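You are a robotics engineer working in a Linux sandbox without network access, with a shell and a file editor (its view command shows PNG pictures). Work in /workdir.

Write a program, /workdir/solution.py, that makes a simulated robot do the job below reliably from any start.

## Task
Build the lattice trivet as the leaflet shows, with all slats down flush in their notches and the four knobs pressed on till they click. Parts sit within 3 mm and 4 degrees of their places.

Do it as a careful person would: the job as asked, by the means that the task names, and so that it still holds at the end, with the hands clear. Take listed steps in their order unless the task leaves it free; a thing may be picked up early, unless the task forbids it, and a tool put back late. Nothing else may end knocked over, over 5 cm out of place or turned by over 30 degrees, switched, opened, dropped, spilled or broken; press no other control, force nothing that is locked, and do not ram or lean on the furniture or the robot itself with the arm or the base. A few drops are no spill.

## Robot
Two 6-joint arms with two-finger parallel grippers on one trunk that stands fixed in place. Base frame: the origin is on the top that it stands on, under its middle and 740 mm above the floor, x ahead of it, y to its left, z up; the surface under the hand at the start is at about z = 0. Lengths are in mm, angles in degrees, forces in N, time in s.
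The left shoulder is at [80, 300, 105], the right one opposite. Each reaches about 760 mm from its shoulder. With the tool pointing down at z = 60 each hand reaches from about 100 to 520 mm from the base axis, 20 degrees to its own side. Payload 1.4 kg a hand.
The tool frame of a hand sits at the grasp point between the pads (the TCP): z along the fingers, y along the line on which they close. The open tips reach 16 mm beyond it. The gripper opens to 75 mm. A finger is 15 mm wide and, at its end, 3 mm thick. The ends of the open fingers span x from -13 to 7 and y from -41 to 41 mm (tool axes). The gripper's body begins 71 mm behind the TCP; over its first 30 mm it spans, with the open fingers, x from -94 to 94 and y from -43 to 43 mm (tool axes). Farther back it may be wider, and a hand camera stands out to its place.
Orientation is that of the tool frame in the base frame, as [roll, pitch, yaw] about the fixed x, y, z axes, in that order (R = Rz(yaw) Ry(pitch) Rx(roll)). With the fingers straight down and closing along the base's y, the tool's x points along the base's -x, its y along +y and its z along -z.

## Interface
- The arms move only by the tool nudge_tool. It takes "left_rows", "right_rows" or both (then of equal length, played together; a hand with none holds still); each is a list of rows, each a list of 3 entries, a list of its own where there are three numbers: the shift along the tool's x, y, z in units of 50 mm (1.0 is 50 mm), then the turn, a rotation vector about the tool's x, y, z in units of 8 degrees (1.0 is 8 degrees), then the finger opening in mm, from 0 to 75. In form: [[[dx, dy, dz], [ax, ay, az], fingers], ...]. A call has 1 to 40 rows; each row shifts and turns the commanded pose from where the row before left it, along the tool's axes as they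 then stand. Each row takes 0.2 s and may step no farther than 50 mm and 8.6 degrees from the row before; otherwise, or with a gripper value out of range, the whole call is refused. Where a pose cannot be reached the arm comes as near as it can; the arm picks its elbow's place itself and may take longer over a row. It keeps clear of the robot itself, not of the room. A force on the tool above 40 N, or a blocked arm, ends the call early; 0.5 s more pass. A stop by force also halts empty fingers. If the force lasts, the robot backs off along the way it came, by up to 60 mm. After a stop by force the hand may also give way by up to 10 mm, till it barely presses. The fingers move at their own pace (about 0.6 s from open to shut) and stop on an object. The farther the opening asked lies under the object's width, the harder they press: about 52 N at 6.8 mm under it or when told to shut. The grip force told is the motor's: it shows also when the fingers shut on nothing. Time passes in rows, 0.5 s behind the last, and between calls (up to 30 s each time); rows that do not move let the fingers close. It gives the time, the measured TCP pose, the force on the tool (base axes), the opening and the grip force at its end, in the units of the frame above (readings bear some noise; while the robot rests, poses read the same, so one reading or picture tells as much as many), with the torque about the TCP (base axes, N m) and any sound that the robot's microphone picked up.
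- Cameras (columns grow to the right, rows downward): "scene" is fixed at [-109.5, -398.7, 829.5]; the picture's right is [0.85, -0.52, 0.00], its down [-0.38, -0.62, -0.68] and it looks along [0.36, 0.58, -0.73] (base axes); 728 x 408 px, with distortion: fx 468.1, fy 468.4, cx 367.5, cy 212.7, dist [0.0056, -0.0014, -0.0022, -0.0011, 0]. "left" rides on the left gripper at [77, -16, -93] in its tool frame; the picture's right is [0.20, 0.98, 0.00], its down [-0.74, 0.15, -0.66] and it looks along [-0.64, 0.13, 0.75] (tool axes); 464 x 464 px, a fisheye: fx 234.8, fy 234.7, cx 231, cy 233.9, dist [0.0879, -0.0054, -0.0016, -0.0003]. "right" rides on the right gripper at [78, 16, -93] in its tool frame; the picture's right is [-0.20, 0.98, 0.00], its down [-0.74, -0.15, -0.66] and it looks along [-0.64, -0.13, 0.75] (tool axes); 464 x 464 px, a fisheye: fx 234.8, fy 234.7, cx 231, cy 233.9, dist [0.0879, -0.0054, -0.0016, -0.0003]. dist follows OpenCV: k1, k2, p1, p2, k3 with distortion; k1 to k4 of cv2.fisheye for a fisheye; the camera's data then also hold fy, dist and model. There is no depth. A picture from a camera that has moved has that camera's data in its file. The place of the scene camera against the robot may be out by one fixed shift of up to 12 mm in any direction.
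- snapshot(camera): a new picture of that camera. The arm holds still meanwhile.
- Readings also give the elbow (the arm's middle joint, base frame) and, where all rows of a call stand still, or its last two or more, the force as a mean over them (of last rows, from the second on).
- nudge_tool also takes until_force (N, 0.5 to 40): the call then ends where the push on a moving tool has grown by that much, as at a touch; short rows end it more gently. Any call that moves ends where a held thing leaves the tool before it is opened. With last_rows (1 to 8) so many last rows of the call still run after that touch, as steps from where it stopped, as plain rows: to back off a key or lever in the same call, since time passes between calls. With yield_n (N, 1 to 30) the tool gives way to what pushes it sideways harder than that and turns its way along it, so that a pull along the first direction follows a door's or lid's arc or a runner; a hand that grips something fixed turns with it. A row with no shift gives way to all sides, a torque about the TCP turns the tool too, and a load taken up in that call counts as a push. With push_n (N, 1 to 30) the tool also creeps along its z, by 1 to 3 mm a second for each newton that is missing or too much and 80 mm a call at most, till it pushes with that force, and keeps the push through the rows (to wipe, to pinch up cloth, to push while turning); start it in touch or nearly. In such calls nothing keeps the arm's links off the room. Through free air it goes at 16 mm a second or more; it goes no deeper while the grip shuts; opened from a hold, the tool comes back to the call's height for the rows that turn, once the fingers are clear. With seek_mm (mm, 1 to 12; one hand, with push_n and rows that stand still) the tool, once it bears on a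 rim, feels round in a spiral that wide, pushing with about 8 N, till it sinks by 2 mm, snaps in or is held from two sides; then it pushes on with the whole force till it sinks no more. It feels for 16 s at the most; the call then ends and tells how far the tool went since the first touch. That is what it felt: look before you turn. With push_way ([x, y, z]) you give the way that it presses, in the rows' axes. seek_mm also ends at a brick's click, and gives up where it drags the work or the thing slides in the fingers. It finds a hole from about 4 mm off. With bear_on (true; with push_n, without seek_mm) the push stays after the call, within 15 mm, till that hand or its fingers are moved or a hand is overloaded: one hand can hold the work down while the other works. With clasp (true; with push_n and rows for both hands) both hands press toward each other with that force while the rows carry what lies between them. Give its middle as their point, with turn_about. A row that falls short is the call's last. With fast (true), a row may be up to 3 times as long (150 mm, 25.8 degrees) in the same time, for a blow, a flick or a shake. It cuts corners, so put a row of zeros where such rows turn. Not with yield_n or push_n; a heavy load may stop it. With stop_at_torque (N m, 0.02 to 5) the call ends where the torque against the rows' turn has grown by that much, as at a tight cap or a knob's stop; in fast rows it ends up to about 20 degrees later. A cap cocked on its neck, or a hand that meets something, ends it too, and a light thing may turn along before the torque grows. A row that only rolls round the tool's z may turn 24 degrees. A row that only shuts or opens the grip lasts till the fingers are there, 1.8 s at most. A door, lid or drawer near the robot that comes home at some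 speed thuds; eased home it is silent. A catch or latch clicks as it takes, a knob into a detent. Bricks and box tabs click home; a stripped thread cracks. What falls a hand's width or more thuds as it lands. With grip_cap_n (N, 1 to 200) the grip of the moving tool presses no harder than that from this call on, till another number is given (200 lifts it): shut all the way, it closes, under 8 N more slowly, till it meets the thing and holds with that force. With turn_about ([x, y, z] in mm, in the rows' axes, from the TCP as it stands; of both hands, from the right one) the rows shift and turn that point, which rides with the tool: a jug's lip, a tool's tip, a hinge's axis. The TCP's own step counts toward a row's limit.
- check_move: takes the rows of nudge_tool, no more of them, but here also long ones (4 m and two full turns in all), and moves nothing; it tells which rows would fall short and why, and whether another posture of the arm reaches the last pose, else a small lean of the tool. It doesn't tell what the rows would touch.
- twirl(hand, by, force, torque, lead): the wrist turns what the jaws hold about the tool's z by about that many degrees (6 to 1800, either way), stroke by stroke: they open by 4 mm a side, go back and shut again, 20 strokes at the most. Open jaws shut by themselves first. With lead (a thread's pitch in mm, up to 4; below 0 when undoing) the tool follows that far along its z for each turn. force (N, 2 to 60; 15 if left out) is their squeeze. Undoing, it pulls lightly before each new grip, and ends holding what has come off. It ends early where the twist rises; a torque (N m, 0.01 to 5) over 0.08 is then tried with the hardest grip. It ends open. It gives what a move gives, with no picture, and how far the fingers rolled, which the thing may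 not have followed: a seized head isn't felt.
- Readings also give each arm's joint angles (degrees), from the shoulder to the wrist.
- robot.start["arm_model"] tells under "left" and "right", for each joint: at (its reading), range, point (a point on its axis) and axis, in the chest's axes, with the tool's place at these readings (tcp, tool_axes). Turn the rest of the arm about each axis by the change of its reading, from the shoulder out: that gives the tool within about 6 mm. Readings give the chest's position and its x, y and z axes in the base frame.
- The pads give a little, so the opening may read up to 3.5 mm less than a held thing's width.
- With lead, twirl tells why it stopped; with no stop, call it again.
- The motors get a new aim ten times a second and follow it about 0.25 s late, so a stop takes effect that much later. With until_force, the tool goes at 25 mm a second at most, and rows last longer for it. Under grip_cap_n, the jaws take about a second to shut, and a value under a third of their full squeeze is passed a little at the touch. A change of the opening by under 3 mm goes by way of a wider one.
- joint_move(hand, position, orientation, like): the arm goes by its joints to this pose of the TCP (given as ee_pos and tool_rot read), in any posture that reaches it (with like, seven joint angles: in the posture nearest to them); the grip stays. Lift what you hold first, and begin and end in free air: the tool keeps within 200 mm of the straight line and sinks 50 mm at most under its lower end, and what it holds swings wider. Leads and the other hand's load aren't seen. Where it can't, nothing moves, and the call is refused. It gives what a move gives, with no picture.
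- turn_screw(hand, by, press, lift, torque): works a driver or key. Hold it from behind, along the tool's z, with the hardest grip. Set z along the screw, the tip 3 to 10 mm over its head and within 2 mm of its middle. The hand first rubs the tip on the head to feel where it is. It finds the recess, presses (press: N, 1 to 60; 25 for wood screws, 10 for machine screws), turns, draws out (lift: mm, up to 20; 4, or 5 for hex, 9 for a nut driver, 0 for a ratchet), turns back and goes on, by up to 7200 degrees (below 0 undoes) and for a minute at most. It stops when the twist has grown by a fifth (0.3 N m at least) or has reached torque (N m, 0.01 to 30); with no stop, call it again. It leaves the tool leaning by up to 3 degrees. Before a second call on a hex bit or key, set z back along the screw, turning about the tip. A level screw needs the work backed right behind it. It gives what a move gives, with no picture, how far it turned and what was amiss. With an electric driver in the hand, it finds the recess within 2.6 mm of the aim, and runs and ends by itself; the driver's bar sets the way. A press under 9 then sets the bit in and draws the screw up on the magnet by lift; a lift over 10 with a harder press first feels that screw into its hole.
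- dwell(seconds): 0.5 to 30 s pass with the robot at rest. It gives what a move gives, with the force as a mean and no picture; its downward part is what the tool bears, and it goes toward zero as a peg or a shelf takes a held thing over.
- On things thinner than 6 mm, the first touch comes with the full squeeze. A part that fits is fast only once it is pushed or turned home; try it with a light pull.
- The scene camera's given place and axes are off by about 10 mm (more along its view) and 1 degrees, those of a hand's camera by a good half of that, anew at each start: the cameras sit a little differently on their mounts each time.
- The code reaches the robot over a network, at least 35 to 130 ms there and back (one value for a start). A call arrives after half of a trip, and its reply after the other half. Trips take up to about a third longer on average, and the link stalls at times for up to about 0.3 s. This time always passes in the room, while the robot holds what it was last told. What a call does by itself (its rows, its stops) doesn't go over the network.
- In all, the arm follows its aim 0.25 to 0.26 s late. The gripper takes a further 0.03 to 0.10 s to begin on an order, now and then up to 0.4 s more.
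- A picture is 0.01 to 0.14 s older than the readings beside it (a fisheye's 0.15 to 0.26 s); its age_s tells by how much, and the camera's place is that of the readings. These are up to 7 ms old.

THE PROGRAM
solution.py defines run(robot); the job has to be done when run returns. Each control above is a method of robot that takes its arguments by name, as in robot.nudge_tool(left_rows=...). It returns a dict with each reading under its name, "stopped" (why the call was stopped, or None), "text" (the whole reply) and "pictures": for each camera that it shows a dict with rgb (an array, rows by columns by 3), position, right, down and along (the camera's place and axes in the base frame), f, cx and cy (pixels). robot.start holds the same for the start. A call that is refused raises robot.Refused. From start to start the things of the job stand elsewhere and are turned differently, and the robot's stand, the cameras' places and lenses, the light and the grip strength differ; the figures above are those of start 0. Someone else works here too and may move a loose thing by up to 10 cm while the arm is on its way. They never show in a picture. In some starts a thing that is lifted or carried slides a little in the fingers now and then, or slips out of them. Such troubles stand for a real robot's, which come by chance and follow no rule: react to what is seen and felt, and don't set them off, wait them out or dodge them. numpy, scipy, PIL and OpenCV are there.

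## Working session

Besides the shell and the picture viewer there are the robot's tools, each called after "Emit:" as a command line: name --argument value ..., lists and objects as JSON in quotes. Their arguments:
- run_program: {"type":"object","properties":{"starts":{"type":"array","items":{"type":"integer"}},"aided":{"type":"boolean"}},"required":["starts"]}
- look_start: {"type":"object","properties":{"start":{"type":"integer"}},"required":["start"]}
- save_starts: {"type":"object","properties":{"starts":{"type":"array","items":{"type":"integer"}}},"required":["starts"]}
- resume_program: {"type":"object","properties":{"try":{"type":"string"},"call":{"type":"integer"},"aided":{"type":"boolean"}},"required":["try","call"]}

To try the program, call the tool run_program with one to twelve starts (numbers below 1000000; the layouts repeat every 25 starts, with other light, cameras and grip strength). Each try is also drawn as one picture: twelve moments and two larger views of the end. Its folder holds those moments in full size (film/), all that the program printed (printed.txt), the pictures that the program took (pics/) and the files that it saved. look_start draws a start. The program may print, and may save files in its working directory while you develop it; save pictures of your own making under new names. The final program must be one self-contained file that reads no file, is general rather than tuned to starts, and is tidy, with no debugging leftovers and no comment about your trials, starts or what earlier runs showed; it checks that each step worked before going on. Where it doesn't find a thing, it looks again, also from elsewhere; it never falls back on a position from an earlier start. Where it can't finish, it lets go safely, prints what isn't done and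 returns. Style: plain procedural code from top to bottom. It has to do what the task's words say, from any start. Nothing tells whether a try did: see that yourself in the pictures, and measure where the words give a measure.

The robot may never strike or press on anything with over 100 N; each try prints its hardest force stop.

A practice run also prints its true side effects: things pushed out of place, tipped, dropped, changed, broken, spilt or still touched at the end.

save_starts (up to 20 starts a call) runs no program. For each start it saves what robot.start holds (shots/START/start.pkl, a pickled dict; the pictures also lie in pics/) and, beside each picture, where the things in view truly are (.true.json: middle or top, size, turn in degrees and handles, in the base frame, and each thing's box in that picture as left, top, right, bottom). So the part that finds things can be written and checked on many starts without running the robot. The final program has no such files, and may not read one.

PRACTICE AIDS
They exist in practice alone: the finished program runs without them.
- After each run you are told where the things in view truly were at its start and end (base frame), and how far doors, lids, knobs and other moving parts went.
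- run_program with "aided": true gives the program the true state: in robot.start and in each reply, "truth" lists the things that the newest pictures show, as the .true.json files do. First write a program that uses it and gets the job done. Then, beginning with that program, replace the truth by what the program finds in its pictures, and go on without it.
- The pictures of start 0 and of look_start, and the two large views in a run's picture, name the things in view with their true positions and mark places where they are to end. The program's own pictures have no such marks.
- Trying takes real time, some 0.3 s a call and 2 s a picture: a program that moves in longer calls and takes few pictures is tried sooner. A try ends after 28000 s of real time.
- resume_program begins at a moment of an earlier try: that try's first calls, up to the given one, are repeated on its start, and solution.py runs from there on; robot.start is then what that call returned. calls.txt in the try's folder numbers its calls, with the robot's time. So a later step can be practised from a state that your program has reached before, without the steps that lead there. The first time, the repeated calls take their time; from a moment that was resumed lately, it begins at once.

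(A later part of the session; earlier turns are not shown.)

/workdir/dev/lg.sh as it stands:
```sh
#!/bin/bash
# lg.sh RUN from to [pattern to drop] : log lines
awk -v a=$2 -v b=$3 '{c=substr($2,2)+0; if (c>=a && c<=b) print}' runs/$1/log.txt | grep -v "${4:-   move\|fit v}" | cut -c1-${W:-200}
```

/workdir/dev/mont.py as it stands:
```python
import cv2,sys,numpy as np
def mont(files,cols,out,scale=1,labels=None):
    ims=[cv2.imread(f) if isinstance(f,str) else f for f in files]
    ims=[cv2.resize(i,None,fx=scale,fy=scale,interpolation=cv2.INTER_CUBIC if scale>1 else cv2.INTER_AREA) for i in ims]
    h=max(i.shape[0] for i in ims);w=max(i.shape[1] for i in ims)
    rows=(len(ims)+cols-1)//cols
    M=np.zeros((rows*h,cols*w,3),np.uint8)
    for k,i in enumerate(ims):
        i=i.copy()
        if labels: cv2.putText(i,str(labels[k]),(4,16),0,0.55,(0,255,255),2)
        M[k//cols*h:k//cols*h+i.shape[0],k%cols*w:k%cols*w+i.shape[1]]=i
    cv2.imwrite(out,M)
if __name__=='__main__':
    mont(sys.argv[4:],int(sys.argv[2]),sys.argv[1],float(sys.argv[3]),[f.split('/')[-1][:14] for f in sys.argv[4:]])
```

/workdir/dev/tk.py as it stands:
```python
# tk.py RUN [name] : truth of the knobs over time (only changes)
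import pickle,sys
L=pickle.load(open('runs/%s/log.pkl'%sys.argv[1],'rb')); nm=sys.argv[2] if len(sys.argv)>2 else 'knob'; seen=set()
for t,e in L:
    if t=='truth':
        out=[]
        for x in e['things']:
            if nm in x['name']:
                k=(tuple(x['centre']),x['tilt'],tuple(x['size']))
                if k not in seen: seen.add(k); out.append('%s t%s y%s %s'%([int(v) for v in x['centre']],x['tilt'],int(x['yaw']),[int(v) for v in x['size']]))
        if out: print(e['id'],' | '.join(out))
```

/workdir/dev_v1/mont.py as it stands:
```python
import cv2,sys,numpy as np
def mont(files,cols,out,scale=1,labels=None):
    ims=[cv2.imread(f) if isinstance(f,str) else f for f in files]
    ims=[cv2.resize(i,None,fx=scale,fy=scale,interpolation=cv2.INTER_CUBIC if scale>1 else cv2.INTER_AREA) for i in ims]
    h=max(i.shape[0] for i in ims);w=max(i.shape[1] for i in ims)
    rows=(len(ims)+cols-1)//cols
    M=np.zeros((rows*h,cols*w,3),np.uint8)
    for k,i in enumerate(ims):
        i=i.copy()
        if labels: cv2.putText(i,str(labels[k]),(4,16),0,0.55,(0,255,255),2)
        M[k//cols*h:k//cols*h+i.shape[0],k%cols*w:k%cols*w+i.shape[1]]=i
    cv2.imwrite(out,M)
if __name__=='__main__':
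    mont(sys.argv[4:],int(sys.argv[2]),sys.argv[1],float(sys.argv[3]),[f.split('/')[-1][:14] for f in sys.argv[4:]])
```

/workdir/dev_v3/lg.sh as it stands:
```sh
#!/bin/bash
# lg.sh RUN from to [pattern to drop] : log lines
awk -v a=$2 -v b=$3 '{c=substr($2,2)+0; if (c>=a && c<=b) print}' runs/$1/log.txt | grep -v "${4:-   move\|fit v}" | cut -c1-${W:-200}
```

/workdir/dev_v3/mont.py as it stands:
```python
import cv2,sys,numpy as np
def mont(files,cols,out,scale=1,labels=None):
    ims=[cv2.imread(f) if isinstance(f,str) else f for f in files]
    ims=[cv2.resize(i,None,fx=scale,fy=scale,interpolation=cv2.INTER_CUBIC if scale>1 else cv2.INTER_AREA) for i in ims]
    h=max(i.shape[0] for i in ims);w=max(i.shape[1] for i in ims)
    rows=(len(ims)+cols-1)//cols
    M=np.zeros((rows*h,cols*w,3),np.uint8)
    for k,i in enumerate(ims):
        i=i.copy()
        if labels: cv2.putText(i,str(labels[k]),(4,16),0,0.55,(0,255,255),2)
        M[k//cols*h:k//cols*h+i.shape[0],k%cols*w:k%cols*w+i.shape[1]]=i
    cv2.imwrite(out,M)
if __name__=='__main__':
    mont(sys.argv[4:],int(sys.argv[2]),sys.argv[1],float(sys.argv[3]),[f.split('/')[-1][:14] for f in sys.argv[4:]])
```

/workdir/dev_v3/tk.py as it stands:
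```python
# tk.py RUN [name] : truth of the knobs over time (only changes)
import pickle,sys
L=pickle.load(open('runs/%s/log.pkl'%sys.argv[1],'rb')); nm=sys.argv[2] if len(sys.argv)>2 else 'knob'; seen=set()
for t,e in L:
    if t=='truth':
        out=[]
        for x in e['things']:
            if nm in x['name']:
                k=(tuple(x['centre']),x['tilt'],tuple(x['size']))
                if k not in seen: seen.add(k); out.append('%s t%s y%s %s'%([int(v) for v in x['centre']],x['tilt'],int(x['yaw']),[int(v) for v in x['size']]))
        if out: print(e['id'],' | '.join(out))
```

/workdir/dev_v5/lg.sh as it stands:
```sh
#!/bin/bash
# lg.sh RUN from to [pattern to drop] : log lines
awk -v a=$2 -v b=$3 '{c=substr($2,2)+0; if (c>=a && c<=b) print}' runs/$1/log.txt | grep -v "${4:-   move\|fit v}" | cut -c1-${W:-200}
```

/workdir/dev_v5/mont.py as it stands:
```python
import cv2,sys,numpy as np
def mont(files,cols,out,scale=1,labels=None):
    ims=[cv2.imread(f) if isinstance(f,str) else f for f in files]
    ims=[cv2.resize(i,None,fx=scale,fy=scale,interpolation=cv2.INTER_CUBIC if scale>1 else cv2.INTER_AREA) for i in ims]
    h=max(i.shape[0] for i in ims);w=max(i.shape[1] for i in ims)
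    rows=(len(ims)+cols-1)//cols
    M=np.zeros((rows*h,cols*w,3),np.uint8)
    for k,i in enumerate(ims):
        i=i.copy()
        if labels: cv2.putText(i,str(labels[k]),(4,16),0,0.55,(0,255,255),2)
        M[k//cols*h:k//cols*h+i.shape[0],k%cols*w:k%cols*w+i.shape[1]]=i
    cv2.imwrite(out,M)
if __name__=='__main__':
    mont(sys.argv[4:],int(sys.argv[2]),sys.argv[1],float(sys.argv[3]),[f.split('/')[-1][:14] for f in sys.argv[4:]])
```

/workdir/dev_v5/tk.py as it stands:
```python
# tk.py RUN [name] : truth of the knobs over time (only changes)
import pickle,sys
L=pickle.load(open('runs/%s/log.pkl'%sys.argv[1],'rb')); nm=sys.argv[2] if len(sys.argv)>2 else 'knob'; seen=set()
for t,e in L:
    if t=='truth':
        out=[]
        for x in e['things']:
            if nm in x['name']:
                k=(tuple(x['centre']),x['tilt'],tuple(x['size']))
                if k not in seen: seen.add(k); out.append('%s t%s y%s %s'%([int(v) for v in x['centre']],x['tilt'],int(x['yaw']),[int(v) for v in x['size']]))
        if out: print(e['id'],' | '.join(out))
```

Emit:
run_program --starts '[28,32,33,41,30,34,36,37,39,42,43,44]' --aided true

```text
start 28: the program ran to its end; ended at 791 s after 396 calls; force stops 0; side effects: none; picture: runs/020_start28/film.png
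truly, at the start (base frame, mm): trivet frame middle [235.0, 223.0, 18.0], turned -87.0 degrees; long slat middle [140.0, 540.0, 10.0], turned -66.0 degrees; long slat middle [230.0, 521.0, 10.0], turned -85.0 degrees; long slat middle [278.0, 521.0, 10.0], turned -87.0 degrees; long slat middle [407.0, 467.0, 10.0], turned -86.0 degrees; short slat middle [241.0, -68.0, 10.0], turned 8.0 degrees; short slat middle [266.0, 54.0, 10.0], turned 1.0 degrees; short slat middle [256.0, 10.0, 10.0], turned 0.0 degrees; short slat middle [153.0, -129.0, 10.0], turned -1.0 degrees; short slat middle [280.0, -23.0, 10.0], turned -1.0 degrees; corner knob middle [449.0, 514.0, 11.0], turned 80.0 degrees; corner knob middle [332.0, 520.0, 11.0], turned 90.0 degrees; corner knob middle [454.0, 460.0, 11.0], turned 120.0 degrees; corner knob middle [359.0, 454.0, 11.0], turned 107.0 degrees; tall glass middle [618.0, -279.0, 75.0], turned -70.0 degrees; art brush middle [627.0, -261.0, 125.0], turned 25.0 degrees
truly, at the end (base frame, mm): trivet frame middle [236.0, 224.0, 18.0], turned -88.0 degrees; long slat middle [290.0, 226.0, 18.0], turned 92.0 degrees; long slat middle [182.0, 222.0, 18.0], turned 92.0 degrees; long slat middle [218.0, 223.0, 18.0], turned 92.0 degrees; long slat middle [254.0, 225.0, 18.0], turned 92.0 degrees; short slat middle [239.0, 148.0, 18.0], turned 2.0 degrees; short slat middle [234.0, 262.0, 18.0], turned 2.0 degrees; short slat middle [233.0, 300.0, 18.0], turned 2.0 degrees; short slat middle [237.0, 186.0, 18.0], turned -178.0 degrees; short slat middle [236.0, 224.0, 18.0], turned 2.0 degrees; corner knob middle [322.0, 342.0, 39.0], turned -51.0 degrees; corner knob middle [150.0, 106.0, 39.0], turned -18.0 degrees; corner knob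 middle [141.0, 334.0, 39.0], turned 55.0 degrees; corner knob middle [332.0, 114.0, 39.0], turned 41.0 degrees; art brush middle [631.0, -296.0, 126.0], turned -52.0 degrees; art brush middle [627.0, -261.0, 125.0], turned 25.0 degrees

start 32: the program ran to its end; ended at 1048 s after 521 calls; force stops 0; side effects: none; picture: runs/020_start32/film.png
truly, at the start (base frame, mm): trivet frame middle [242.0, 227.0, 18.0], turned -80.0 degrees; long slat middle [72.0, 507.0, 10.0], turned -84.0 degrees; long slat middle [196.0, 507.0, 10.0], turned -108.0 degrees; long slat middle [278.0, 522.0, 10.0], turned -90.0 degrees; long slat middle [324.0, 517.0, 10.0], turned -88.0 degrees; short slat middle [281.0, -63.0, 10.0], turned -3.0 degrees; short slat middle [286.0, 60.0, 10.0], turned 2.0 degrees; short slat middle [286.0, 7.0, 10.0], turned 1.0 degrees; short slat middle [243.0, -157.0, 10.0], turned 35.0 degrees; short slat middle [273.0, -23.0, 10.0], turned 0.0 degrees; corner knob middle [373.0, 580.0, 11.0], turned 88.0 degrees; corner knob middle [366.0, 537.0, 11.0], turned 95.0 degrees; corner knob middle [368.0, 451.0, 11.0], turned 85.0 degrees; corner knob middle [367.0, 395.0, 11.0], turned 90.0 degrees; tall glass middle [618.0, -279.0, 75.0], turned -70.0 degrees; art brush middle [627.0, -261.0, 125.0], turned 25.0 degrees
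truly, at the end (base frame, mm): trivet frame middle [243.0, 227.0, 18.0], turned -81.0 degrees; long slat middle [296.0, 236.0, 18.0], turned 99.0 degrees; long slat middle [189.0, 219.0, 18.0], turned 99.0 degrees; long slat middle [225.0, 224.0, 18.0], turned 99.0 degrees; long slat middle [260.0, 230.0, 18.0], turned 99.0 degrees; short slat middle [254.0, 152.0, 18.0], turned 9.0 degrees; short slat middle [237.0, 265.0, 18.0], turned 9.0 degrees; short slat middle [231.0, 303.0, 18.0], turned 9.0 degrees; short slat middle [248.0, 190.0, 18.0], turned 9.0 degrees; short slat middle [243.0, 227.0, 18.0], turned 9.0 degrees; corner knob middle [350.0, 129.0, 39.0], turned -43.0 degrees; corner knob middle [135.0, 326.0, 39.0], turned -25.0 degrees; corner knob middle [314.0, 354.0, 39.0], turned -14.0 degrees; corner knob middle [171.0, 100.0, 39.0], turned -64.0 degrees; leaflet middle [505.0, 344.0, 133.0], turned -88.0 degrees

start 33: the program ran to its end; ended at 787 s after 403 calls; force stops 0; side effects: none; picture: runs/020_start33/film.png
truly, at the start (base frame, mm): trivet frame middle [254.0, 177.0, 18.0], turned -96.0 degrees; long slat middle [177.0, 462.0, 10.0], turned -99.0 degrees; long slat middle [237.0, 465.0, 10.0], turned -89.0 degrees; long slat middle [280.0, 475.0, 10.0], turned -87.0 degrees; long slat middle [326.0, 471.0, 10.0], turned -88.0 degrees; short slat middle [276.0, -112.0, 10.0], turned -6.0 degrees; short slat middle [208.0, 12.0, 10.0], turned -4.0 degrees; short slat middle [264.0, -30.0, 10.0], turned -3.0 degrees; short slat middle [265.0, -194.0, 10.0], turned -4.0 degrees; short slat middle [273.0, -73.0, 10.0], turned 0.0 degrees; corner knob middle [380.0, 504.0, 11.0], turned 86.0 degrees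; corner knob middle [415.0, 380.0, 11.0], turned 114.0 degrees; corner knob middle [390.0, 424.0, 11.0], turned 90.0 degrees; corner knob middle [409.0, 311.0, 11.0], turned 125.0 degrees; art brush middle [627.0, -311.0, 125.0], turned 25.0 degrees; tall glass middle [618.0, -329.0, 75.0], turned -70.0 degrees
truly, at the end (base frame, mm): trivet frame middle [254.0, 177.0, 18.0], turned -96.0 degrees; long slat middle [201.0, 183.0, 18.0], turned 84.0 degrees; long slat middle [308.0, 172.0, 18.0], turned 84.0 degrees; long slat middle [272.0, 175.0, 18.0], turned 84.0 degrees; long slat middle [236.0, 179.0, 18.0], turned 84.0 degrees; short slat middle [262.0, 253.0, 18.0], turned -6.0 degrees; short slat middle [250.0, 140.0, 18.0], turned -6.0 degrees; short slat middle [246.0, 102.0, 18.0], turned -6.0 degrees; short slat middle [258.0, 215.0, 18.0], turned -6.0 degrees; short slat middle [254.0, 177.0, 18.0], turned -6.0 degrees; corner knob middle [357.0, 281.0, 39.0], turned -17.0 degrees; corner knob middle [152.0, 74.0, 39.0], turned -38.0 degrees; corner knob middle [176.0, 301.0, 39.0], turned 65.0 degrees; corner knob middle [333.0, 54.0, 39.0], turned 39.0 degrees; leaflet middle [557.0, 255.0, 133.0], turned -88.0 degrees

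start 41: the program ran to its end; ended at 916 s after 470 calls; force stops 0; side effects: none; picture: runs/020_start41/film.png
truly, at the start (base frame, mm): trivet frame middle [365.0, 179.0, 18.0], turned -133.0 degrees; long slat middle [490.0, 438.0, 10.0], turned -131.0 degrees; long slat middle [390.0, 461.0, 10.0], turned -137.0 degrees; long slat middle [543.0, 390.0, 10.0], turned -144.0 degrees; long slat middle [606.0, 357.0, 10.0], turned -134.0 degrees; short slat middle [217.0, -106.0, 10.0], turned -41.0 degrees; short slat middle [256.0, 46.0, 10.0], turned -44.0 degrees; short slat middle [229.0, 13.0, 10.0], turned -47.0 degrees; short slat middle [169.0, -157.0, 10.0], turned -57.0 degrees; short slat middle [175.0, 9.0, 10.0], turned -51.0 degrees; corner knob middle [684.0, 375.0, 11.0], turned 40.0 degrees; corner knob middle [638.0, 330.0, 11.0], turned 38.0 degrees; corner knob middle [581.0, 277.0, 11.0], turned 32.0 degrees; corner knob middle [557.0, 243.0, 11.0], turned 53.0 degrees; tall glass middle [240.0, -422.0, 75.0], turned -115.0 degrees; leaflet middle [590.0, 46.0, 133.0], turned -132.0 degrees
truly, at the end (base frame, mm): trivet frame middle [364.0, 180.0, 18.0], turned -133.0 degrees; long slat middle [377.0, 168.0, 18.0], turned -133.0 degrees; long slat middle [403.0, 143.0, 18.0], turned -133.0 degrees; long slat middle [351.0, 192.0, 18.0], turned -133.0 degrees; long slat middle [325.0, 217.0, 18.0], turned -133.0 degrees; short slat middle [416.0, 236.0, 18.0], turned -43.0 degrees; short slat middle [338.0, 153.0, 18.0], turned -43.0 degrees; short slat middle [312.0, 125.0, 18.0], turned -43.0 degrees; short slat middle [390.0, 208.0, 18.0], turned -43.0 degrees; short slat middle [364.0, 180.0, 18.0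], turned -43.0 degrees; corner knob middle [220.0, 159.0, 39.0], turned -125.0 degrees; corner knob middle [353.0, 35.0, 39.0], turned 5.0 degrees; corner knob middle [509.0, 201.0, 39.0], turned 27.0 degrees; corner knob middle [376.0, 326.0, 39.0], turned -50.0 degrees; art brush middle [258.0, -416.0, 125.0], turned -20.0 degrees; art brush middle [261.0, -429.0, 126.0], turned -17.0 degrees

start 30: the program ran to its end; ended at 846 s after 421 calls; force stops 0; side effects: none; picture: runs/020_start30/film.png
truly, at the start (base frame, mm): trivet frame middle [283.0, 131.0, 18.0], turned -81.0 degrees; long slat middle [146.0, 410.0, 10.0], turned -96.0 degrees; long slat middle [196.0, 429.0, 10.0], turned -86.0 degrees; long slat middle [270.0, 439.0, 10.0], turned -96.0 degrees; long slat middle [328.0, 423.0, 10.0], turned -89.0 degrees; short slat middle [269.0, -165.0, 10.0], turned 0.0 degrees; short slat middle [252.0, -40.0, 10.0], turned -5.0 degrees; short slat middle [270.0, -86.0, 10.0], turned 2.0 degrees; short slat middle [350.0, -249.0, 10.0], turned 1.0 degrees; short slat middle [230.0, -127.0, 10.0], turned 1.0 degrees; corner knob middle [469.0, 444.0, 11.0], turned 99.0 degrees; corner knob middle [431.0, 409.0, 11.0], turned 92.0 degrees; corner knob middle [366.0, 367.0, 11.0], turned 76.0 degrees; corner knob middle [366.0, 304.0, 11.0], turned 98.0 degrees; art brush middle [627.0, -361.0, 125.0], turned 25.0 degrees; tall glass middle [618.0, -379.0, 75.0], turned -70.0 degrees
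truly, at the end (base frame, mm): trivet frame middle [284.0, 131.0, 18.0], turned -81.0 degrees; long slat middle [338.0, 139.0, 18.0], turned 99.0 degrees; long slat middle [302.0, 134.0, 18.0], turned 99.0 degrees; long slat middle [231.0, 123.0, 18.0], turned 99.0 degrees; long slat middle [267.0, 128.0, 18.0], turned 99.0 degrees; short slat middle [296.0, 56.0, 18.0], turned 9.0 degrees; short slat middle [278.0, 168.0, 18.0], turned 9.0 degrees; short slat middle [273.0, 206.0, 18.0], turned 9.0 degrees; short slat middle [290.0, 93.0, 18.0], turned 9.0 degrees; short slat middle [284.0, 131.0, 18.0], turned 9.0 degrees; corner knob middle [357.0, 258.0, 39.0], turned 19.0 degrees; corner knob middle [177.0, 230.0, 39.0], turned 70.0 degrees; corner knob middle [391.0, 32.0, 39.0], turned -39.0 degrees; corner knob middle [211.0, 5.0, 39.0], turned 42.0 degrees; leaflet middle [540.0, 119.0, 133.0], turned -92.0 degrees

start 34: the program ran to its end; ended at 794 s after 410 calls; force stops 0; side effects: none; picture: runs/020_start34/film.png
truly, at the start (base frame, mm): trivet frame middle [249.0, 136.0, 18.0], turned -85.0 degrees; long slat middle [171.0, 410.0, 10.0], turned -83.0 degrees; long slat middle [234.0, 461.0, 10.0], turned -88.0 degrees; long slat middle [277.0, 428.0, 10.0], turned -92.0 degrees; long slat middle [313.0, 412.0, 10.0], turned -90.0 degrees; short slat middle [292.0, -159.0, 10.0], turned -1.0 degrees; short slat middle [265.0, -35.0, 10.0], turned 9.0 degrees; short slat middle [259.0, -87.0, 10.0], turned 2.0 degrees; short slat middle [217.0, -231.0, 10.0], turned -22.0 degrees; short slat middle [273.0, -123.0, 10.0], turned 0.0 degrees; corner knob middle [378.0, 491.0, 11.0], turned 86.0 degrees; corner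 knob middle [477.0, 309.0, 11.0], turned 127.0 degrees; corner knob middle [376.0, 386.0, 11.0], turned 69.0 degrees; corner knob middle [354.0, 322.0, 11.0], turned 105.0 degrees; tall glass middle [618.0, -379.0, 75.0], turned -70.0 degrees; leaflet middle [544.0, 45.0, 133.0], turned -99.0 degrees
truly, at the end (base frame, mm): trivet frame middle [249.0, 136.0, 18.0], turned -85.0 degrees; long slat middle [303.0, 141.0, 18.0], turned 95.0 degrees; long slat middle [195.0, 131.0, 18.0], turned 95.0 degrees; long slat middle [231.0, 134.0, 18.0], turned 95.0 degrees; long slat middle [267.0, 137.0, 18.0], turned 95.0 degrees; short slat middle [256.0, 60.0, 18.0], turned -175.0 degrees; short slat middle [245.0, 173.0, 18.0], turned 5.0 degrees; short slat middle [242.0, 211.0, 18.0], turned 5.0 degrees; short slat middle [253.0, 98.0, 18.0], turned -175.0 degrees; short slat middle [249.0, 135.0, 18.0], turned 5.0 degrees; corner knob middle [148.0, 241.0, 39.0], turned 127.0 degrees; corner knob middle [329.0, 257.0, 39.0], turned 42.0 degrees; corner knob middle [169.0, 14.0, 39.0], turned -16.0 degrees; corner knob middle [350.0, 30.0, 39.0], turned -2.0 degrees

start 36: the program ran to its end; ended at 727 s after 390 calls; force stops 0; side effects: none; picture: runs/020_start36/film.png
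truly, at the start (base frame, mm): trivet frame middle [249.0, 230.0, 18.0], turned -87.0 degrees; long slat middle [94.0, 516.0, 10.0], turned -103.0 degrees; long slat middle [183.0, 506.0, 10.0], turned -105.0 degrees; long slat middle [265.0, 525.0, 10.0], turned -95.0 degrees; long slat middle [317.0, 509.0, 10.0], turned -92.0 degrees; short slat middle [314.0, -60.0, 10.0], turned -4.0 degrees; short slat middle [266.0, 66.0, 10.0], turned 1.0 degrees; short slat middle [218.0, 22.0, 10.0], turned 6.0 degrees; short slat middle [185.0, -139.0, 10.0], turned 24.0 degrees; short slat middle [273.0, -23.0, 10.0], turned 0.0 degrees; corner knob middle [423.0, 571.0, 11.0], turned 60.0 degrees; corner knob middle [442.0, 497.0, 11.0], turned 95.0 degrees; corner knob middle [359.0, 450.0, 11.0], turned 64.0 degrees; corner knob middle [368.0, 405.0, 11.0], turned 88.0 degrees; tall glass middle [618.0, -279.0, 75.0], turned -70.0 degrees; art brush middle [627.0, -261.0, 125.0], turned 25.0 degrees
truly, at the end (base frame, mm): trivet frame middle [249.0, 230.0, 18.0], turned -87.0 degrees; long slat middle [231.0, 229.0, 18.0], turned 93.0 degrees; long slat middle [195.0, 227.0, 18.0], turned 93.0 degrees; long slat middle [303.0, 233.0, 18.0], turned 93.0 degrees; long slat middle [267.0, 231.0, 18.0], turned 93.0 degrees; short slat middle [244.0, 306.0, 18.0], turned 3.0 degrees; short slat middle [251.0, 192.0, 18.0], turned 3.0 degrees; short slat middle [254.0, 154.0, 18.0], turned 3.0 degrees; short slat middle [247.0, 268.0, 18.0], turned 3.0 degrees; short slat middle [249.0, 230.0, 18.0], turned 3.0 degrees; corner knob middle [165.0, 110.0, 39.0], turned -31.0 degrees; corner knob middle [347.0, 121.0, 39.0], turned 34.0 degrees; corner knob middle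 [333.0, 349.0, 39.0], turned 49.0 degrees; leaflet middle [537.0, 217.0, 133.0], turned -97.0 degrees

start 37: the program ran to its end; ended at 814 s after 421 calls; force stops 0; side effects: none; picture: runs/020_start37/film.png
truly, at the start (base frame, mm): trivet frame middle [237.0, 242.0, 18.0], turned -93.0 degrees; long slat middle [145.0, 545.0, 10.0], turned -109.0 degrees; long slat middle [220.0, 534.0, 10.0], turned -92.0 degrees; long slat middle [281.0, 550.0, 10.0], turned -91.0 degrees; long slat middle [318.0, 515.0, 10.0], turned -87.0 degrees; short slat middle [266.0, -62.0, 10.0], turned 1.0 degrees; short slat middle [306.0, 62.0, 10.0], turned 2.0 degrees; short slat middle [298.0, 23.0, 10.0], turned -4.0 degrees; short slat middle [200.0, -137.0, 10.0], turned -28.0 degrees; short slat middle [238.0, -23.0, 10.0], turned -3.0 degrees; corner knob middle [441.0, 572.0, 11.0], turned 80.0 degrees; corner knob middle [381.0, 522.0, 11.0], turned 95.0 degrees; corner knob middle [359.0, 468.0, 11.0], turned 80.0 degrees; corner knob middle [377.0, 382.0, 11.0], turned 101.0 degrees; tall glass middle [618.0, -279.0, 75.0], turned -70.0 degrees; art brush middle [627.0, -261.0, 125.0], turned 25.0 degrees
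truly, at the end (base frame, mm): trivet frame middle [234.0, 256.0, 18.0], turned -90.0 degrees; long slat middle [287.0, 257.0, 18.0], turned 90.0 degrees; long slat middle [251.0, 256.0, 18.0], turned 90.0 degrees; long slat middle [215.0, 257.0, 18.0], turned 90.0 degrees; long slat middle [179.0, 256.0, 18.0], turned -90.0 degrees; short slat middle [233.0, 333.0, 18.0], turned -180.0 degrees; short slat middle [234.0, 219.0, 18.0], turned 0.0 degrees; short slat middle [234.0, 181.0, 18.0], turned 0.0 degrees; short slat middle [233.0, 294.0, 18.0], turned 0.0 degrees; short slat middle [233.0, 257.0, 18.0], turned 0.0 degrees; corner knob middle [143.0, 142.0, 39.0], turned -47.0 degrees; corner knob middle [325.0, 143.0, 39.0], turned -53.0 degrees; corner knob middle [142.0, 370.0, 39.0], turned 105.0 degrees; corner knob middle [324.0, 371.0, 39.0], turned 51.0 degrees; leaflet middle [533.0, 321.0, 133.0], turned -93.0 degrees

start 39: the program ran to its end; ended at 867 s after 453 calls; force stops 1, the hardest at 40 N; side effects: none; picture: runs/020_start39/film.png
truly, at the start (base frame, mm): trivet frame middle [244.0, 172.0, 18.0], turned -88.0 degrees; long slat middle [153.0, 467.0, 10.0], turned -104.0 degrees; long slat middle [235.0, 473.0, 10.0], turned -91.0 degrees; long slat middle [269.0, 462.0, 10.0], turned -90.0 degrees; long slat middle [314.0, 451.0, 10.0], turned -95.0 degrees; short slat middle [343.0, -119.0, 10.0], turned -7.0 degrees; short slat middle [233.0, 19.0, 10.0], turned 1.0 degrees; short slat middle [267.0, -41.0, 10.0], turned 1.0 degrees; short slat middle [345.0, -203.0, 10.0], turned 16.0 degrees; short slat middle [263.0, -74.0, 10.0], turned 2.0 degrees; corner knob middle [486.0, 467.0, 11.0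], turned 73.0 degrees; corner knob middle [364.0, 463.0, 11.0], turned 99.0 degrees; corner knob middle [359.0, 409.0, 11.0], turned 98.0 degrees; corner knob middle [363.0, 350.0, 11.0], turned 90.0 degrees; art brush middle [627.0, -311.0, 125.0], turned 25.0 degrees; tall glass middle [618.0, -329.0, 75.0], turned -70.0 degrees
truly, at the end (base frame, mm): trivet frame middle [243.0, 172.0, 18.0], turned -88.0 degrees; long slat middle [189.0, 170.0, 18.0], turned 92.0 degrees; long slat middle [297.0, 174.0, 18.0], turned 92.0 degrees; long slat middle [261.0, 172.0, 18.0], turned 92.0 degrees; long slat middle [226.0, 170.0, 18.0], turned 92.0 degrees; short slat middle [240.0, 247.0, 18.0], turned 2.0 degrees; short slat middle [245.0, 133.0, 18.0], turned 2.0 degrees; short slat middle [246.0, 95.0, 18.0], turned 2.0 degrees; short slat middle [242.0, 209.0, 18.0], turned -178.0 degrees; short slat middle [243.0, 171.0, 18.0], turned 2.0 degrees; corner knob middle [157.0, 54.0, 39.0], turned -16.0 degrees; corner knob middle [339.0, 61.0, 39.0], turned 7.0 degrees; corner knob middle [330.0, 289.0, 39.0], turned 74.0 degrees; corner knob middle [148.0, 282.0, 39.0], turned 46.0 degrees; leaflet middle [530.0, 183.0, 133.0], turned -103.0 degrees; art brush middle [627.0, -311.0, 125.0], turned 25.0 degrees

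start 42: the program ran to its end; ended at 1169 s after 607 calls; force stops 0; side effects: none; picture: runs/020_start42/film.png
truly, at the start (base frame, mm): trivet frame middle [242.0, 228.0, 18.0], turned -90.0 degrees; long slat middle [116.0, 527.0, 10.0], turned -87.0 degrees; long slat middle [207.0, 530.0, 10.0], turned -89.0 degrees; long slat middle [255.0, 523.0, 10.0], turned -94.0 degrees; long slat middle [292.0, 512.0, 10.0], turned -90.0 degrees; short slat middle [345.0, -62.0, 10.0], turned -4.0 degrees; short slat middle [241.0, 72.0, 10.0], turned 3.0 degrees; short slat middle [183.0, 23.0, 10.0], turned -5.0 degrees; short slat middle [187.0, -140.0, 10.0], turned -18.0 degrees; short slat middle [273.0, -23.0, 10.0], turned 0.0 degrees; corner knob middle [384.0, 594.0, 11.0], turned 66.0 degrees; corner knob middle [412.0, 534.0, 11.0], turned 81.0 degrees; corner knob middle [330.0, 470.0, 11.0], turned 85.0 degrees; corner knob middle [331.0, 392.0, 11.0], turned 93.0 degrees; tall glass middle [618.0, -279.0, 75.0], turned -70.0 degrees; art brush middle [627.0, -261.0, 125.0], turned 25.0 degrees
truly, at the end (base frame, mm): trivet frame middle [181.0, 209.0, 18.0], turned -110.0 degrees; long slat middle [131.0, 227.0, 18.0], turned -110.0 degrees; long slat middle [164.0, 215.0, 18.0], turned 70.0 degrees; long slat middle [245.0, 351.0, 10.0], turned 166.0 degrees; long slat middle [106.0, 491.0, 10.0], turned -164.0 degrees; short slat middle [345.0, -62.0, 10.0], turned -4.0 degrees; short slat middle [219.0, 31.0, 10.0], turned -13.0 degrees; short slat middle [181.0, 20.0, 10.0], turned -9.0 degrees; short slat middle [187.0, -140.0, 10.0], turned -18.0 degrees; short slat middle [273.0, -23.0, 10.0], turned 0.0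 degrees; corner knob middle [384.0, 594.0, 11.0], turned 66.0 degrees; corner knob middle [412.0, 534.0, 11.0], turned 81.0 degrees; corner knob middle [330.0, 472.0, 11.0], turned 78.0 degrees; corner knob middle [331.0, 392.0, 11.0], turned 93.0 degrees; leaflet middle [508.0, 253.0, 133.0], turned -89.0 degrees

start 43: the program ran to its end; ended at 946 s after 488 calls; force stops 0; side effects: none; picture: runs/020_start43/film.png
truly, at the start (base frame, mm): trivet frame middle [245.0, 128.0, 18.0], turned -86.0 degrees; long slat middle [162.0, 442.0, 10.0], turned -96.0 degrees; long slat middle [219.0, 427.0, 10.0], turned -93.0 degrees; long slat middle [266.0, 436.0, 10.0], turned -90.0 degrees; long slat middle [302.0, 439.0, 10.0], turned -90.0 degrees; short slat middle [304.0, -176.0, 10.0], turned 2.0 degrees; short slat middle [273.0, -38.0, 10.0], turned 5.0 degrees; short slat middle [290.0, -90.0, 10.0], turned -1.0 degrees; short slat middle [175.0, -225.0, 10.0], turned 0.0 degrees; short slat middle [308.0, -131.0, 10.0], turned -6.0 degrees; corner knob middle [382.0, 482.0, 11.0], turned 90.0 degrees; corner knob middle [406.0, 401.0, 11.0], turned 108.0 degrees; corner knob middle [352.0, 360.0, 11.0], turned 107.0 degrees; corner knob middle [401.0, 281.0, 11.0], turned 113.0 degrees; art brush middle [627.0, -361.0, 125.0], turned 25.0 degrees; tall glass middle [618.0, -379.0, 75.0], turned -70.0 degrees
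truly, at the end (base frame, mm): trivet frame middle [245.0, 129.0, 18.0], turned -86.0 degrees; long slat middle [299.0, 133.0, 18.0], turned 94.0 degrees; long slat middle [263.0, 130.0, 18.0], turned 94.0 degrees; long slat middle [191.0, 125.0, 18.0], turned 94.0 degrees; long slat middle [227.0, 127.0, 18.0], turned 94.0 degrees; short slat middle [251.0, 53.0, 18.0], turned 4.0 degrees; short slat middle [242.0, 167.0, 18.0], turned 4.0 degrees; short slat middle [240.0, 205.0, 18.0], turned 4.0 degrees; short slat middle [248.0, 91.0, 18.0], turned -176.0 degrees; short slat middle [245.0, 129.0, 18.0], turned 4.0 degrees; corner knob middle [328.0, 249.0, 39.0], turned 47.0 degrees; corner knob middle [146.0, 236.0, 39.0], turned 82.0 degrees; corner knob middle [163.0, 8.0, 39.0], turned 21.0 degrees; corner knob middle [344.0, 22.0, 39.0], turned 64.0 degrees

start 44: the program ran to its end; ended at 764 s after 399 calls; force stops 0; side effects: none; picture: runs/020_start44/film.png
truly, at the start (base frame, mm): trivet frame middle [271.0, 173.0, 18.0], turned -95.0 degrees; long slat middle [132.0, 462.0, 10.0], turned -87.0 degrees; long slat middle [199.0, 466.0, 10.0], turned -86.0 degrees; long slat middle [271.0, 465.0, 10.0], turned -86.0 degrees; long slat middle [326.0, 498.0, 10.0], turned -90.0 degrees; short slat middle [336.0, -117.0, 10.0], turned -3.0 degrees; short slat middle [258.0, 1.0, 10.0], turned 2.0 degrees; short slat middle [279.0, -43.0, 10.0], turned -2.0 degrees; short slat middle [269.0, -180.0, 10.0], turned -18.0 degrees; short slat middle [314.0, -80.0, 10.0], turned 3.0 degrees; corner knob middle [400.0, 545.0, 11.0], turned 80.0 degrees; corner knob middle [414.0, 383.0, 11.0], turned 70.0 degrees; corner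 knob middle [374.0, 424.0, 11.0], turned 89.0 degrees; corner knob middle [439.0, 342.0, 11.0], turned 91.0 degrees; art brush middle [627.0, -311.0, 125.0], turned 25.0 degrees; tall glass middle [618.0, -329.0, 75.0], turned -70.0 degrees
truly, at the end (base frame, mm): trivet frame middle [272.0, 173.0, 18.0], turned -95.0 degrees; long slat middle [218.0, 178.0, 18.0], turned 85.0 degrees; long slat middle [326.0, 169.0, 18.0], turned 85.0 degrees; long slat middle [290.0, 172.0, 18.0], turned 85.0 degrees; long slat middle [254.0, 175.0, 18.0], turned 85.0 degrees; short slat middle [278.0, 249.0, 18.0], turned -5.0 degrees; short slat middle [269.0, 136.0, 18.0], turned -5.0 degrees; short slat middle [266.0, 98.0, 18.0], turned -5.0 degrees; short slat middle [275.0, 211.0, 18.0], turned 175.0 degrees; short slat middle [272.0, 174.0, 18.0], turned -5.0 degrees; corner knob middle [353.0, 52.0, 39.0], turned 1.0 degrees; corner knob middle [372.0, 280.0, 39.0], turned -14.0 degrees; corner knob middle [191.0, 295.0, 39.0], turned 97.0 degrees; corner knob middle [172.0, 67.0, 39.0], turned 37.0 degrees; art brush middle [627.0, -311.0, 125.0], turned 25.0 degrees; art brush middle [631.0, -346.0, 126.0], turned -52.0 degrees
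```

```bash
cd /workdir; for d in runs/020_start*; do echo "=== $d $(grep -c BUILT $d/log.txt)"; grep -h "part: \|STOP\|Error" $d/log.txt | cut -c1-150 | tail -n 14; done; python3 dev/tk.py 020_start42 frame | head -30; python3 dev/tk.py 020_start36 knob | tail -n 8
```

```text
=== runs/020_start28 13
=== runs/020_start30 13
=== runs/020_start32 13
 978 c486 knob part: the knob does not go onto its pin
=== runs/020_start33 13
=== runs/020_start34 13
=== runs/020_start36 13
  79 c39    STOP stopped in row 12 (left hand): the held thing left the tool; the commanded pose is now the measured one
  80 c40 long part: the move was cut short: stopped in row 12 (left hand): the held thing left the tool; the commanded pose is now the measured one
 433 c230    STOP stopped in row 1 (left hand): the held thing left the tool; the commanded pose is now the measured one
 434 c231 red part: the move was cut short: stopped in row 1 (left hand): the held thing left the tool; the commanded pose is now the measured one
=== runs/020_start37 13
 670 c347 knob part: the knob part has gone
=== runs/020_start39 13
 640 c337 knob part: the move was cut short: out of reach
 720 c378    STOP stopped in row 8 (left hand): the force on the tool passed its limit at 40 N (the readings are from after the stop); the commanded p
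=== runs/020_start41 13
 645 c340 knob part: the knob part has gone
=== runs/020_start42 2
 238 c123 long part: the frame is not where it was
 301 c155 long part: the left camera does not show the frame
 431 c221 long part: the long slat does not go into its notches
 553 c285 long part: the long slat does not go into its notches
 644 c335 long part: the long slat does not go into its notches
 690 c357 long part: the frame is not where it was
 840 c435 long part: the long slat does not go into its notches
 929 c482 long part: the long slat does not go into its notches
1035 c539 long part: the long slat does not go into its notches
1130 c588 long part: the long slat does not go into its notches
=== runs/020_start43 13
=== runs/020_start44 13
7 [242, 228, 18] t0 y-90 [250, 200, 36]
82 [241, 228, 18] t0 y-89 [250, 200, 36]
123 [177, 188, 18] t0 y-111 [250, 200, 36]
502 [178, 193, 18] t0 y-110 [250, 200, 36]
504 [181, 205, 18] t0 y-110 [250, 200, 36]
506 [181, 208, 18] t0 y-110 [250, 200, 36]
522 [181, 209, 18] t0 y-110 [250, 200, 36]
371 [164, 112, 51] t0 y-31 [22, 21, 22]
373 [165, 112, 50] t1 y-31 [22, 21, 22]
375 [164, 110, 52] t1 y-31 [22, 21, 22]
377 [165, 110, 52] t1 y-31 [22, 21, 22]
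379 [164, 112, 50] t0 y-31 [22, 21, 22]
381 [165, 111, 52] t1 y-31 [22, 21, 22]
383 [165, 111, 40] t1 y-31 [22, 21, 22]
388 [165, 110, 39] t0 y-31 [22, 21, 22]
```

View /workdir/runs/020_start42/film.png

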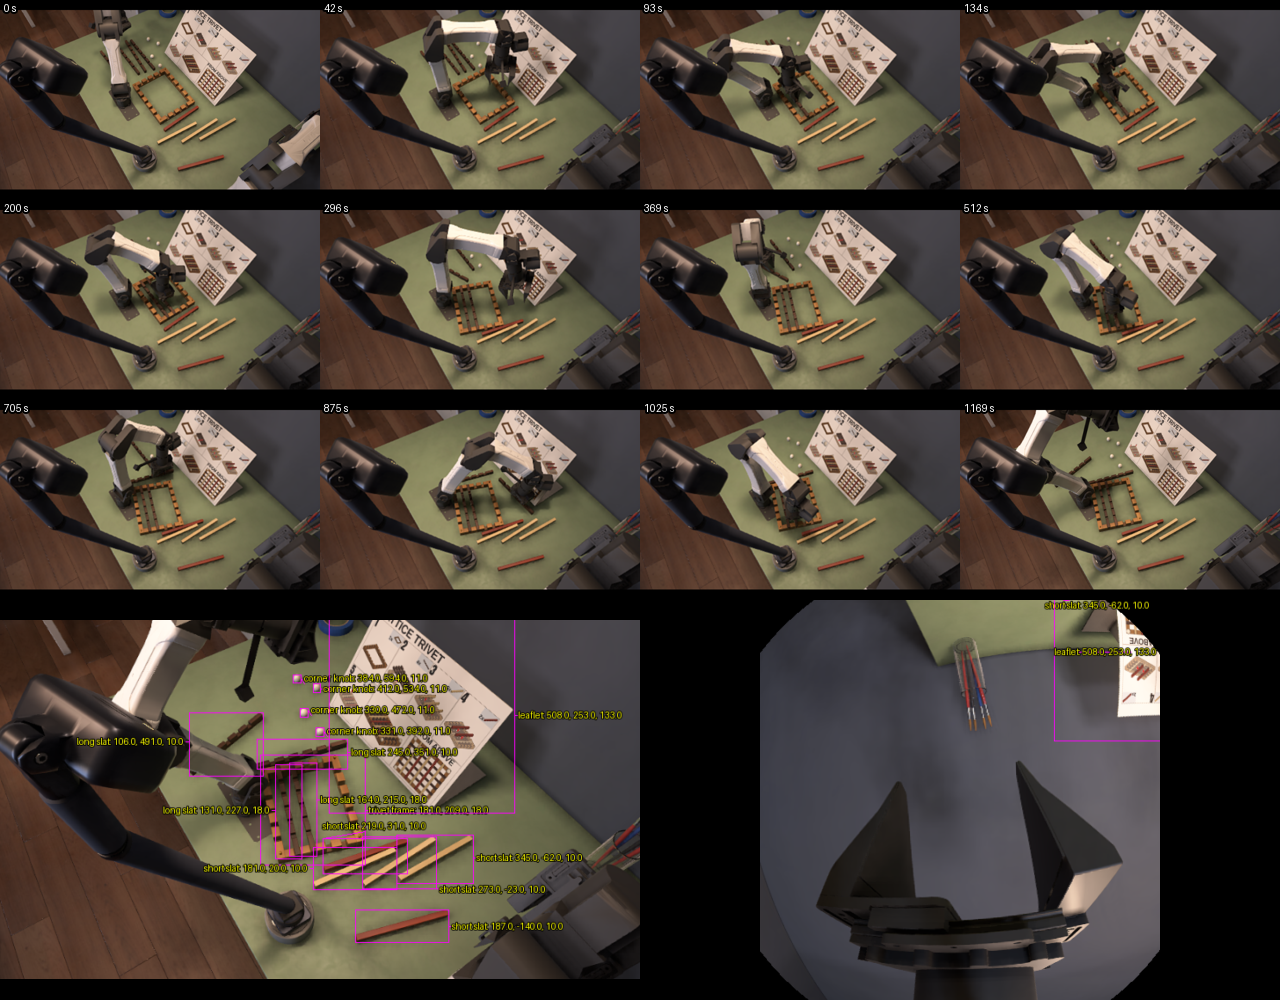

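```bash
cd /workdir; W=200 dev/lg.sh 020_start42 100 124 "fit v\|colour\|parts" | tail -n 45; python3 dev/tk.py 020_start42 long | awk '$1>100 && $1<160'; python3 dev/tk.py 020_start36 knob | grep " 39\] t0"
```

```text
 191 c101   MISS [ 6.4  -2.   59.55  0.05 -0.69  0.51] frame (248,228,-90) load [-22.98   0.2   23.16   0.05   0.16  -0.44]
 194 c102    move 7 z57 miss [-0.38 -1.11 -1.9  -0.08  0.35 -0.17] F [0.6, 0.8, -1.5] w 11.2
 194 c103   MISS [ 0.5  -0.54 23.14 -0.37  0.   -0.03] frame (248,227,-90) load [-22.99   0.21  23.21   0.04   0.05  -0.41]
 197 c104    move 5 z44 miss [-0.17 -0.16 -0.21  0.01  0.26 -0.13] F [0.6, -0.9, 0.9] w 11.2
 197 c104   HEIGHT [ 0.16 -0.33 11.79]
 200 c105    move 6 z29 miss [ 0.48 -0.63  2.95 -0.19  0.05 -0.14] F [0.4, -0.9, 3.6] w 11.2
 200 c106   MISS [ 0.37 -0.34 -0.03 -0.15 -0.05 -0.28] frame (249,227,-90) load [-22.99   0.21  23.21   0.04   0.05  -0.41]
 206 c108    move 7 z88 miss [ 0.17 -0.35  0.08 -0.09  0.16 -0.23] F [1.2, -1.0, -0.3] w 28.1
 208 c110    move 6 z74 miss [ 0.37 -0.24  0.04 -0.18 -0.15  0.1 ] F [-0.3, -0.3, -0.2] w 28.1
 208 c111 PLACED long [ 0.3  -0.09 -0.12  0.13 -0.14  0.04]
 208 c111 BUILT long
 208 c111 PLAN long left (260,520,85) x-19/l0 cost 6 True cpu 0.3
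 217 c113    move 30 z90 miss [-0.17  1.42  0.97  0.45  0.06 -0.01] F [-0.2, -0.7, 0.7] w 28.1
 217 c114 PLAN long left (261,523,85) x-19/l0 cost -19 True cpu 0.2
 221 c115    move 6 z47 miss [-0.53  0.76  0.98  0.37  0.17 -0.18] F [0.0, -0.3, 0.3] w 28.1
 225 c117    move 7 z22 miss [-0.17  1.03  0.15  0.26  0.27 -0.18] F [-0.1, 1.1, 0.6] w 28.1
 229 c119    move 8 z90 miss [-0.53  1.   -1.39  0.06  0.28 -0.08] F [2.5, 1.1, 1.2] w 11.3
 229 c119 TAKEN long 11.3 [ 1.1   0.    0.23  0.    0.24 -0.  ]
 238 c121    move 34 z90 miss [ 7.13 -0.09  0.67  0.4  -2.29  0.65] F [1.7, -0.5, 1.4] w 11.1
 238 c123 see_both TROUBLE the frame is not where it was
 238 c123 long part: the frame is not where it was
101 [222, 222, 77] t1 y91 [250, 12, 20]
103 [223, 227, 41] t0 y91 [250, 12, 20]
106 [223, 227, 18] t0 y91 [250, 12, 20]
111 [224, 227, 18] t0 y91 [250, 12, 20]
123 [127, 208, 18] t0 y-111 [250, 12, 20] | [161, 195, 18] t0 y69 [250, 12, 20] | [269, 230, 63] t18 y93 [250, 12, 20]
127 [178, 454, 61] t16 y-68 [250, 12, 20] | [289, 513, 10] t0 y-91 [250, 12, 20]
134 [177, 457, 10] t0 y-67 [250, 12, 20]
310 [151, 338, 39] t0 y129 [22, 21, 22]
334 [333, 349, 39] t0 y49 [22, 21, 22]
358 [347, 121, 39] t0 y34 [22, 21, 22]
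388 [165, 110, 39] t0 y-31 [22, 21, 22]
```

```bash
cd /workdir; python3 dev/mont.py dev/a.png 3 1 $(ls runs/020_start42/v01[012]*.png | tail -n 12 | head -n 9); ls runs/020_start42/v01[012]*.png | tail -n 12 | head -n 9 | xargs -n1 basename | tr '\n' ' '
```

```text
v0101.png v0103.png v0106.png v0111.png v0114.png v0116.png v0123.png v0127.png 
```

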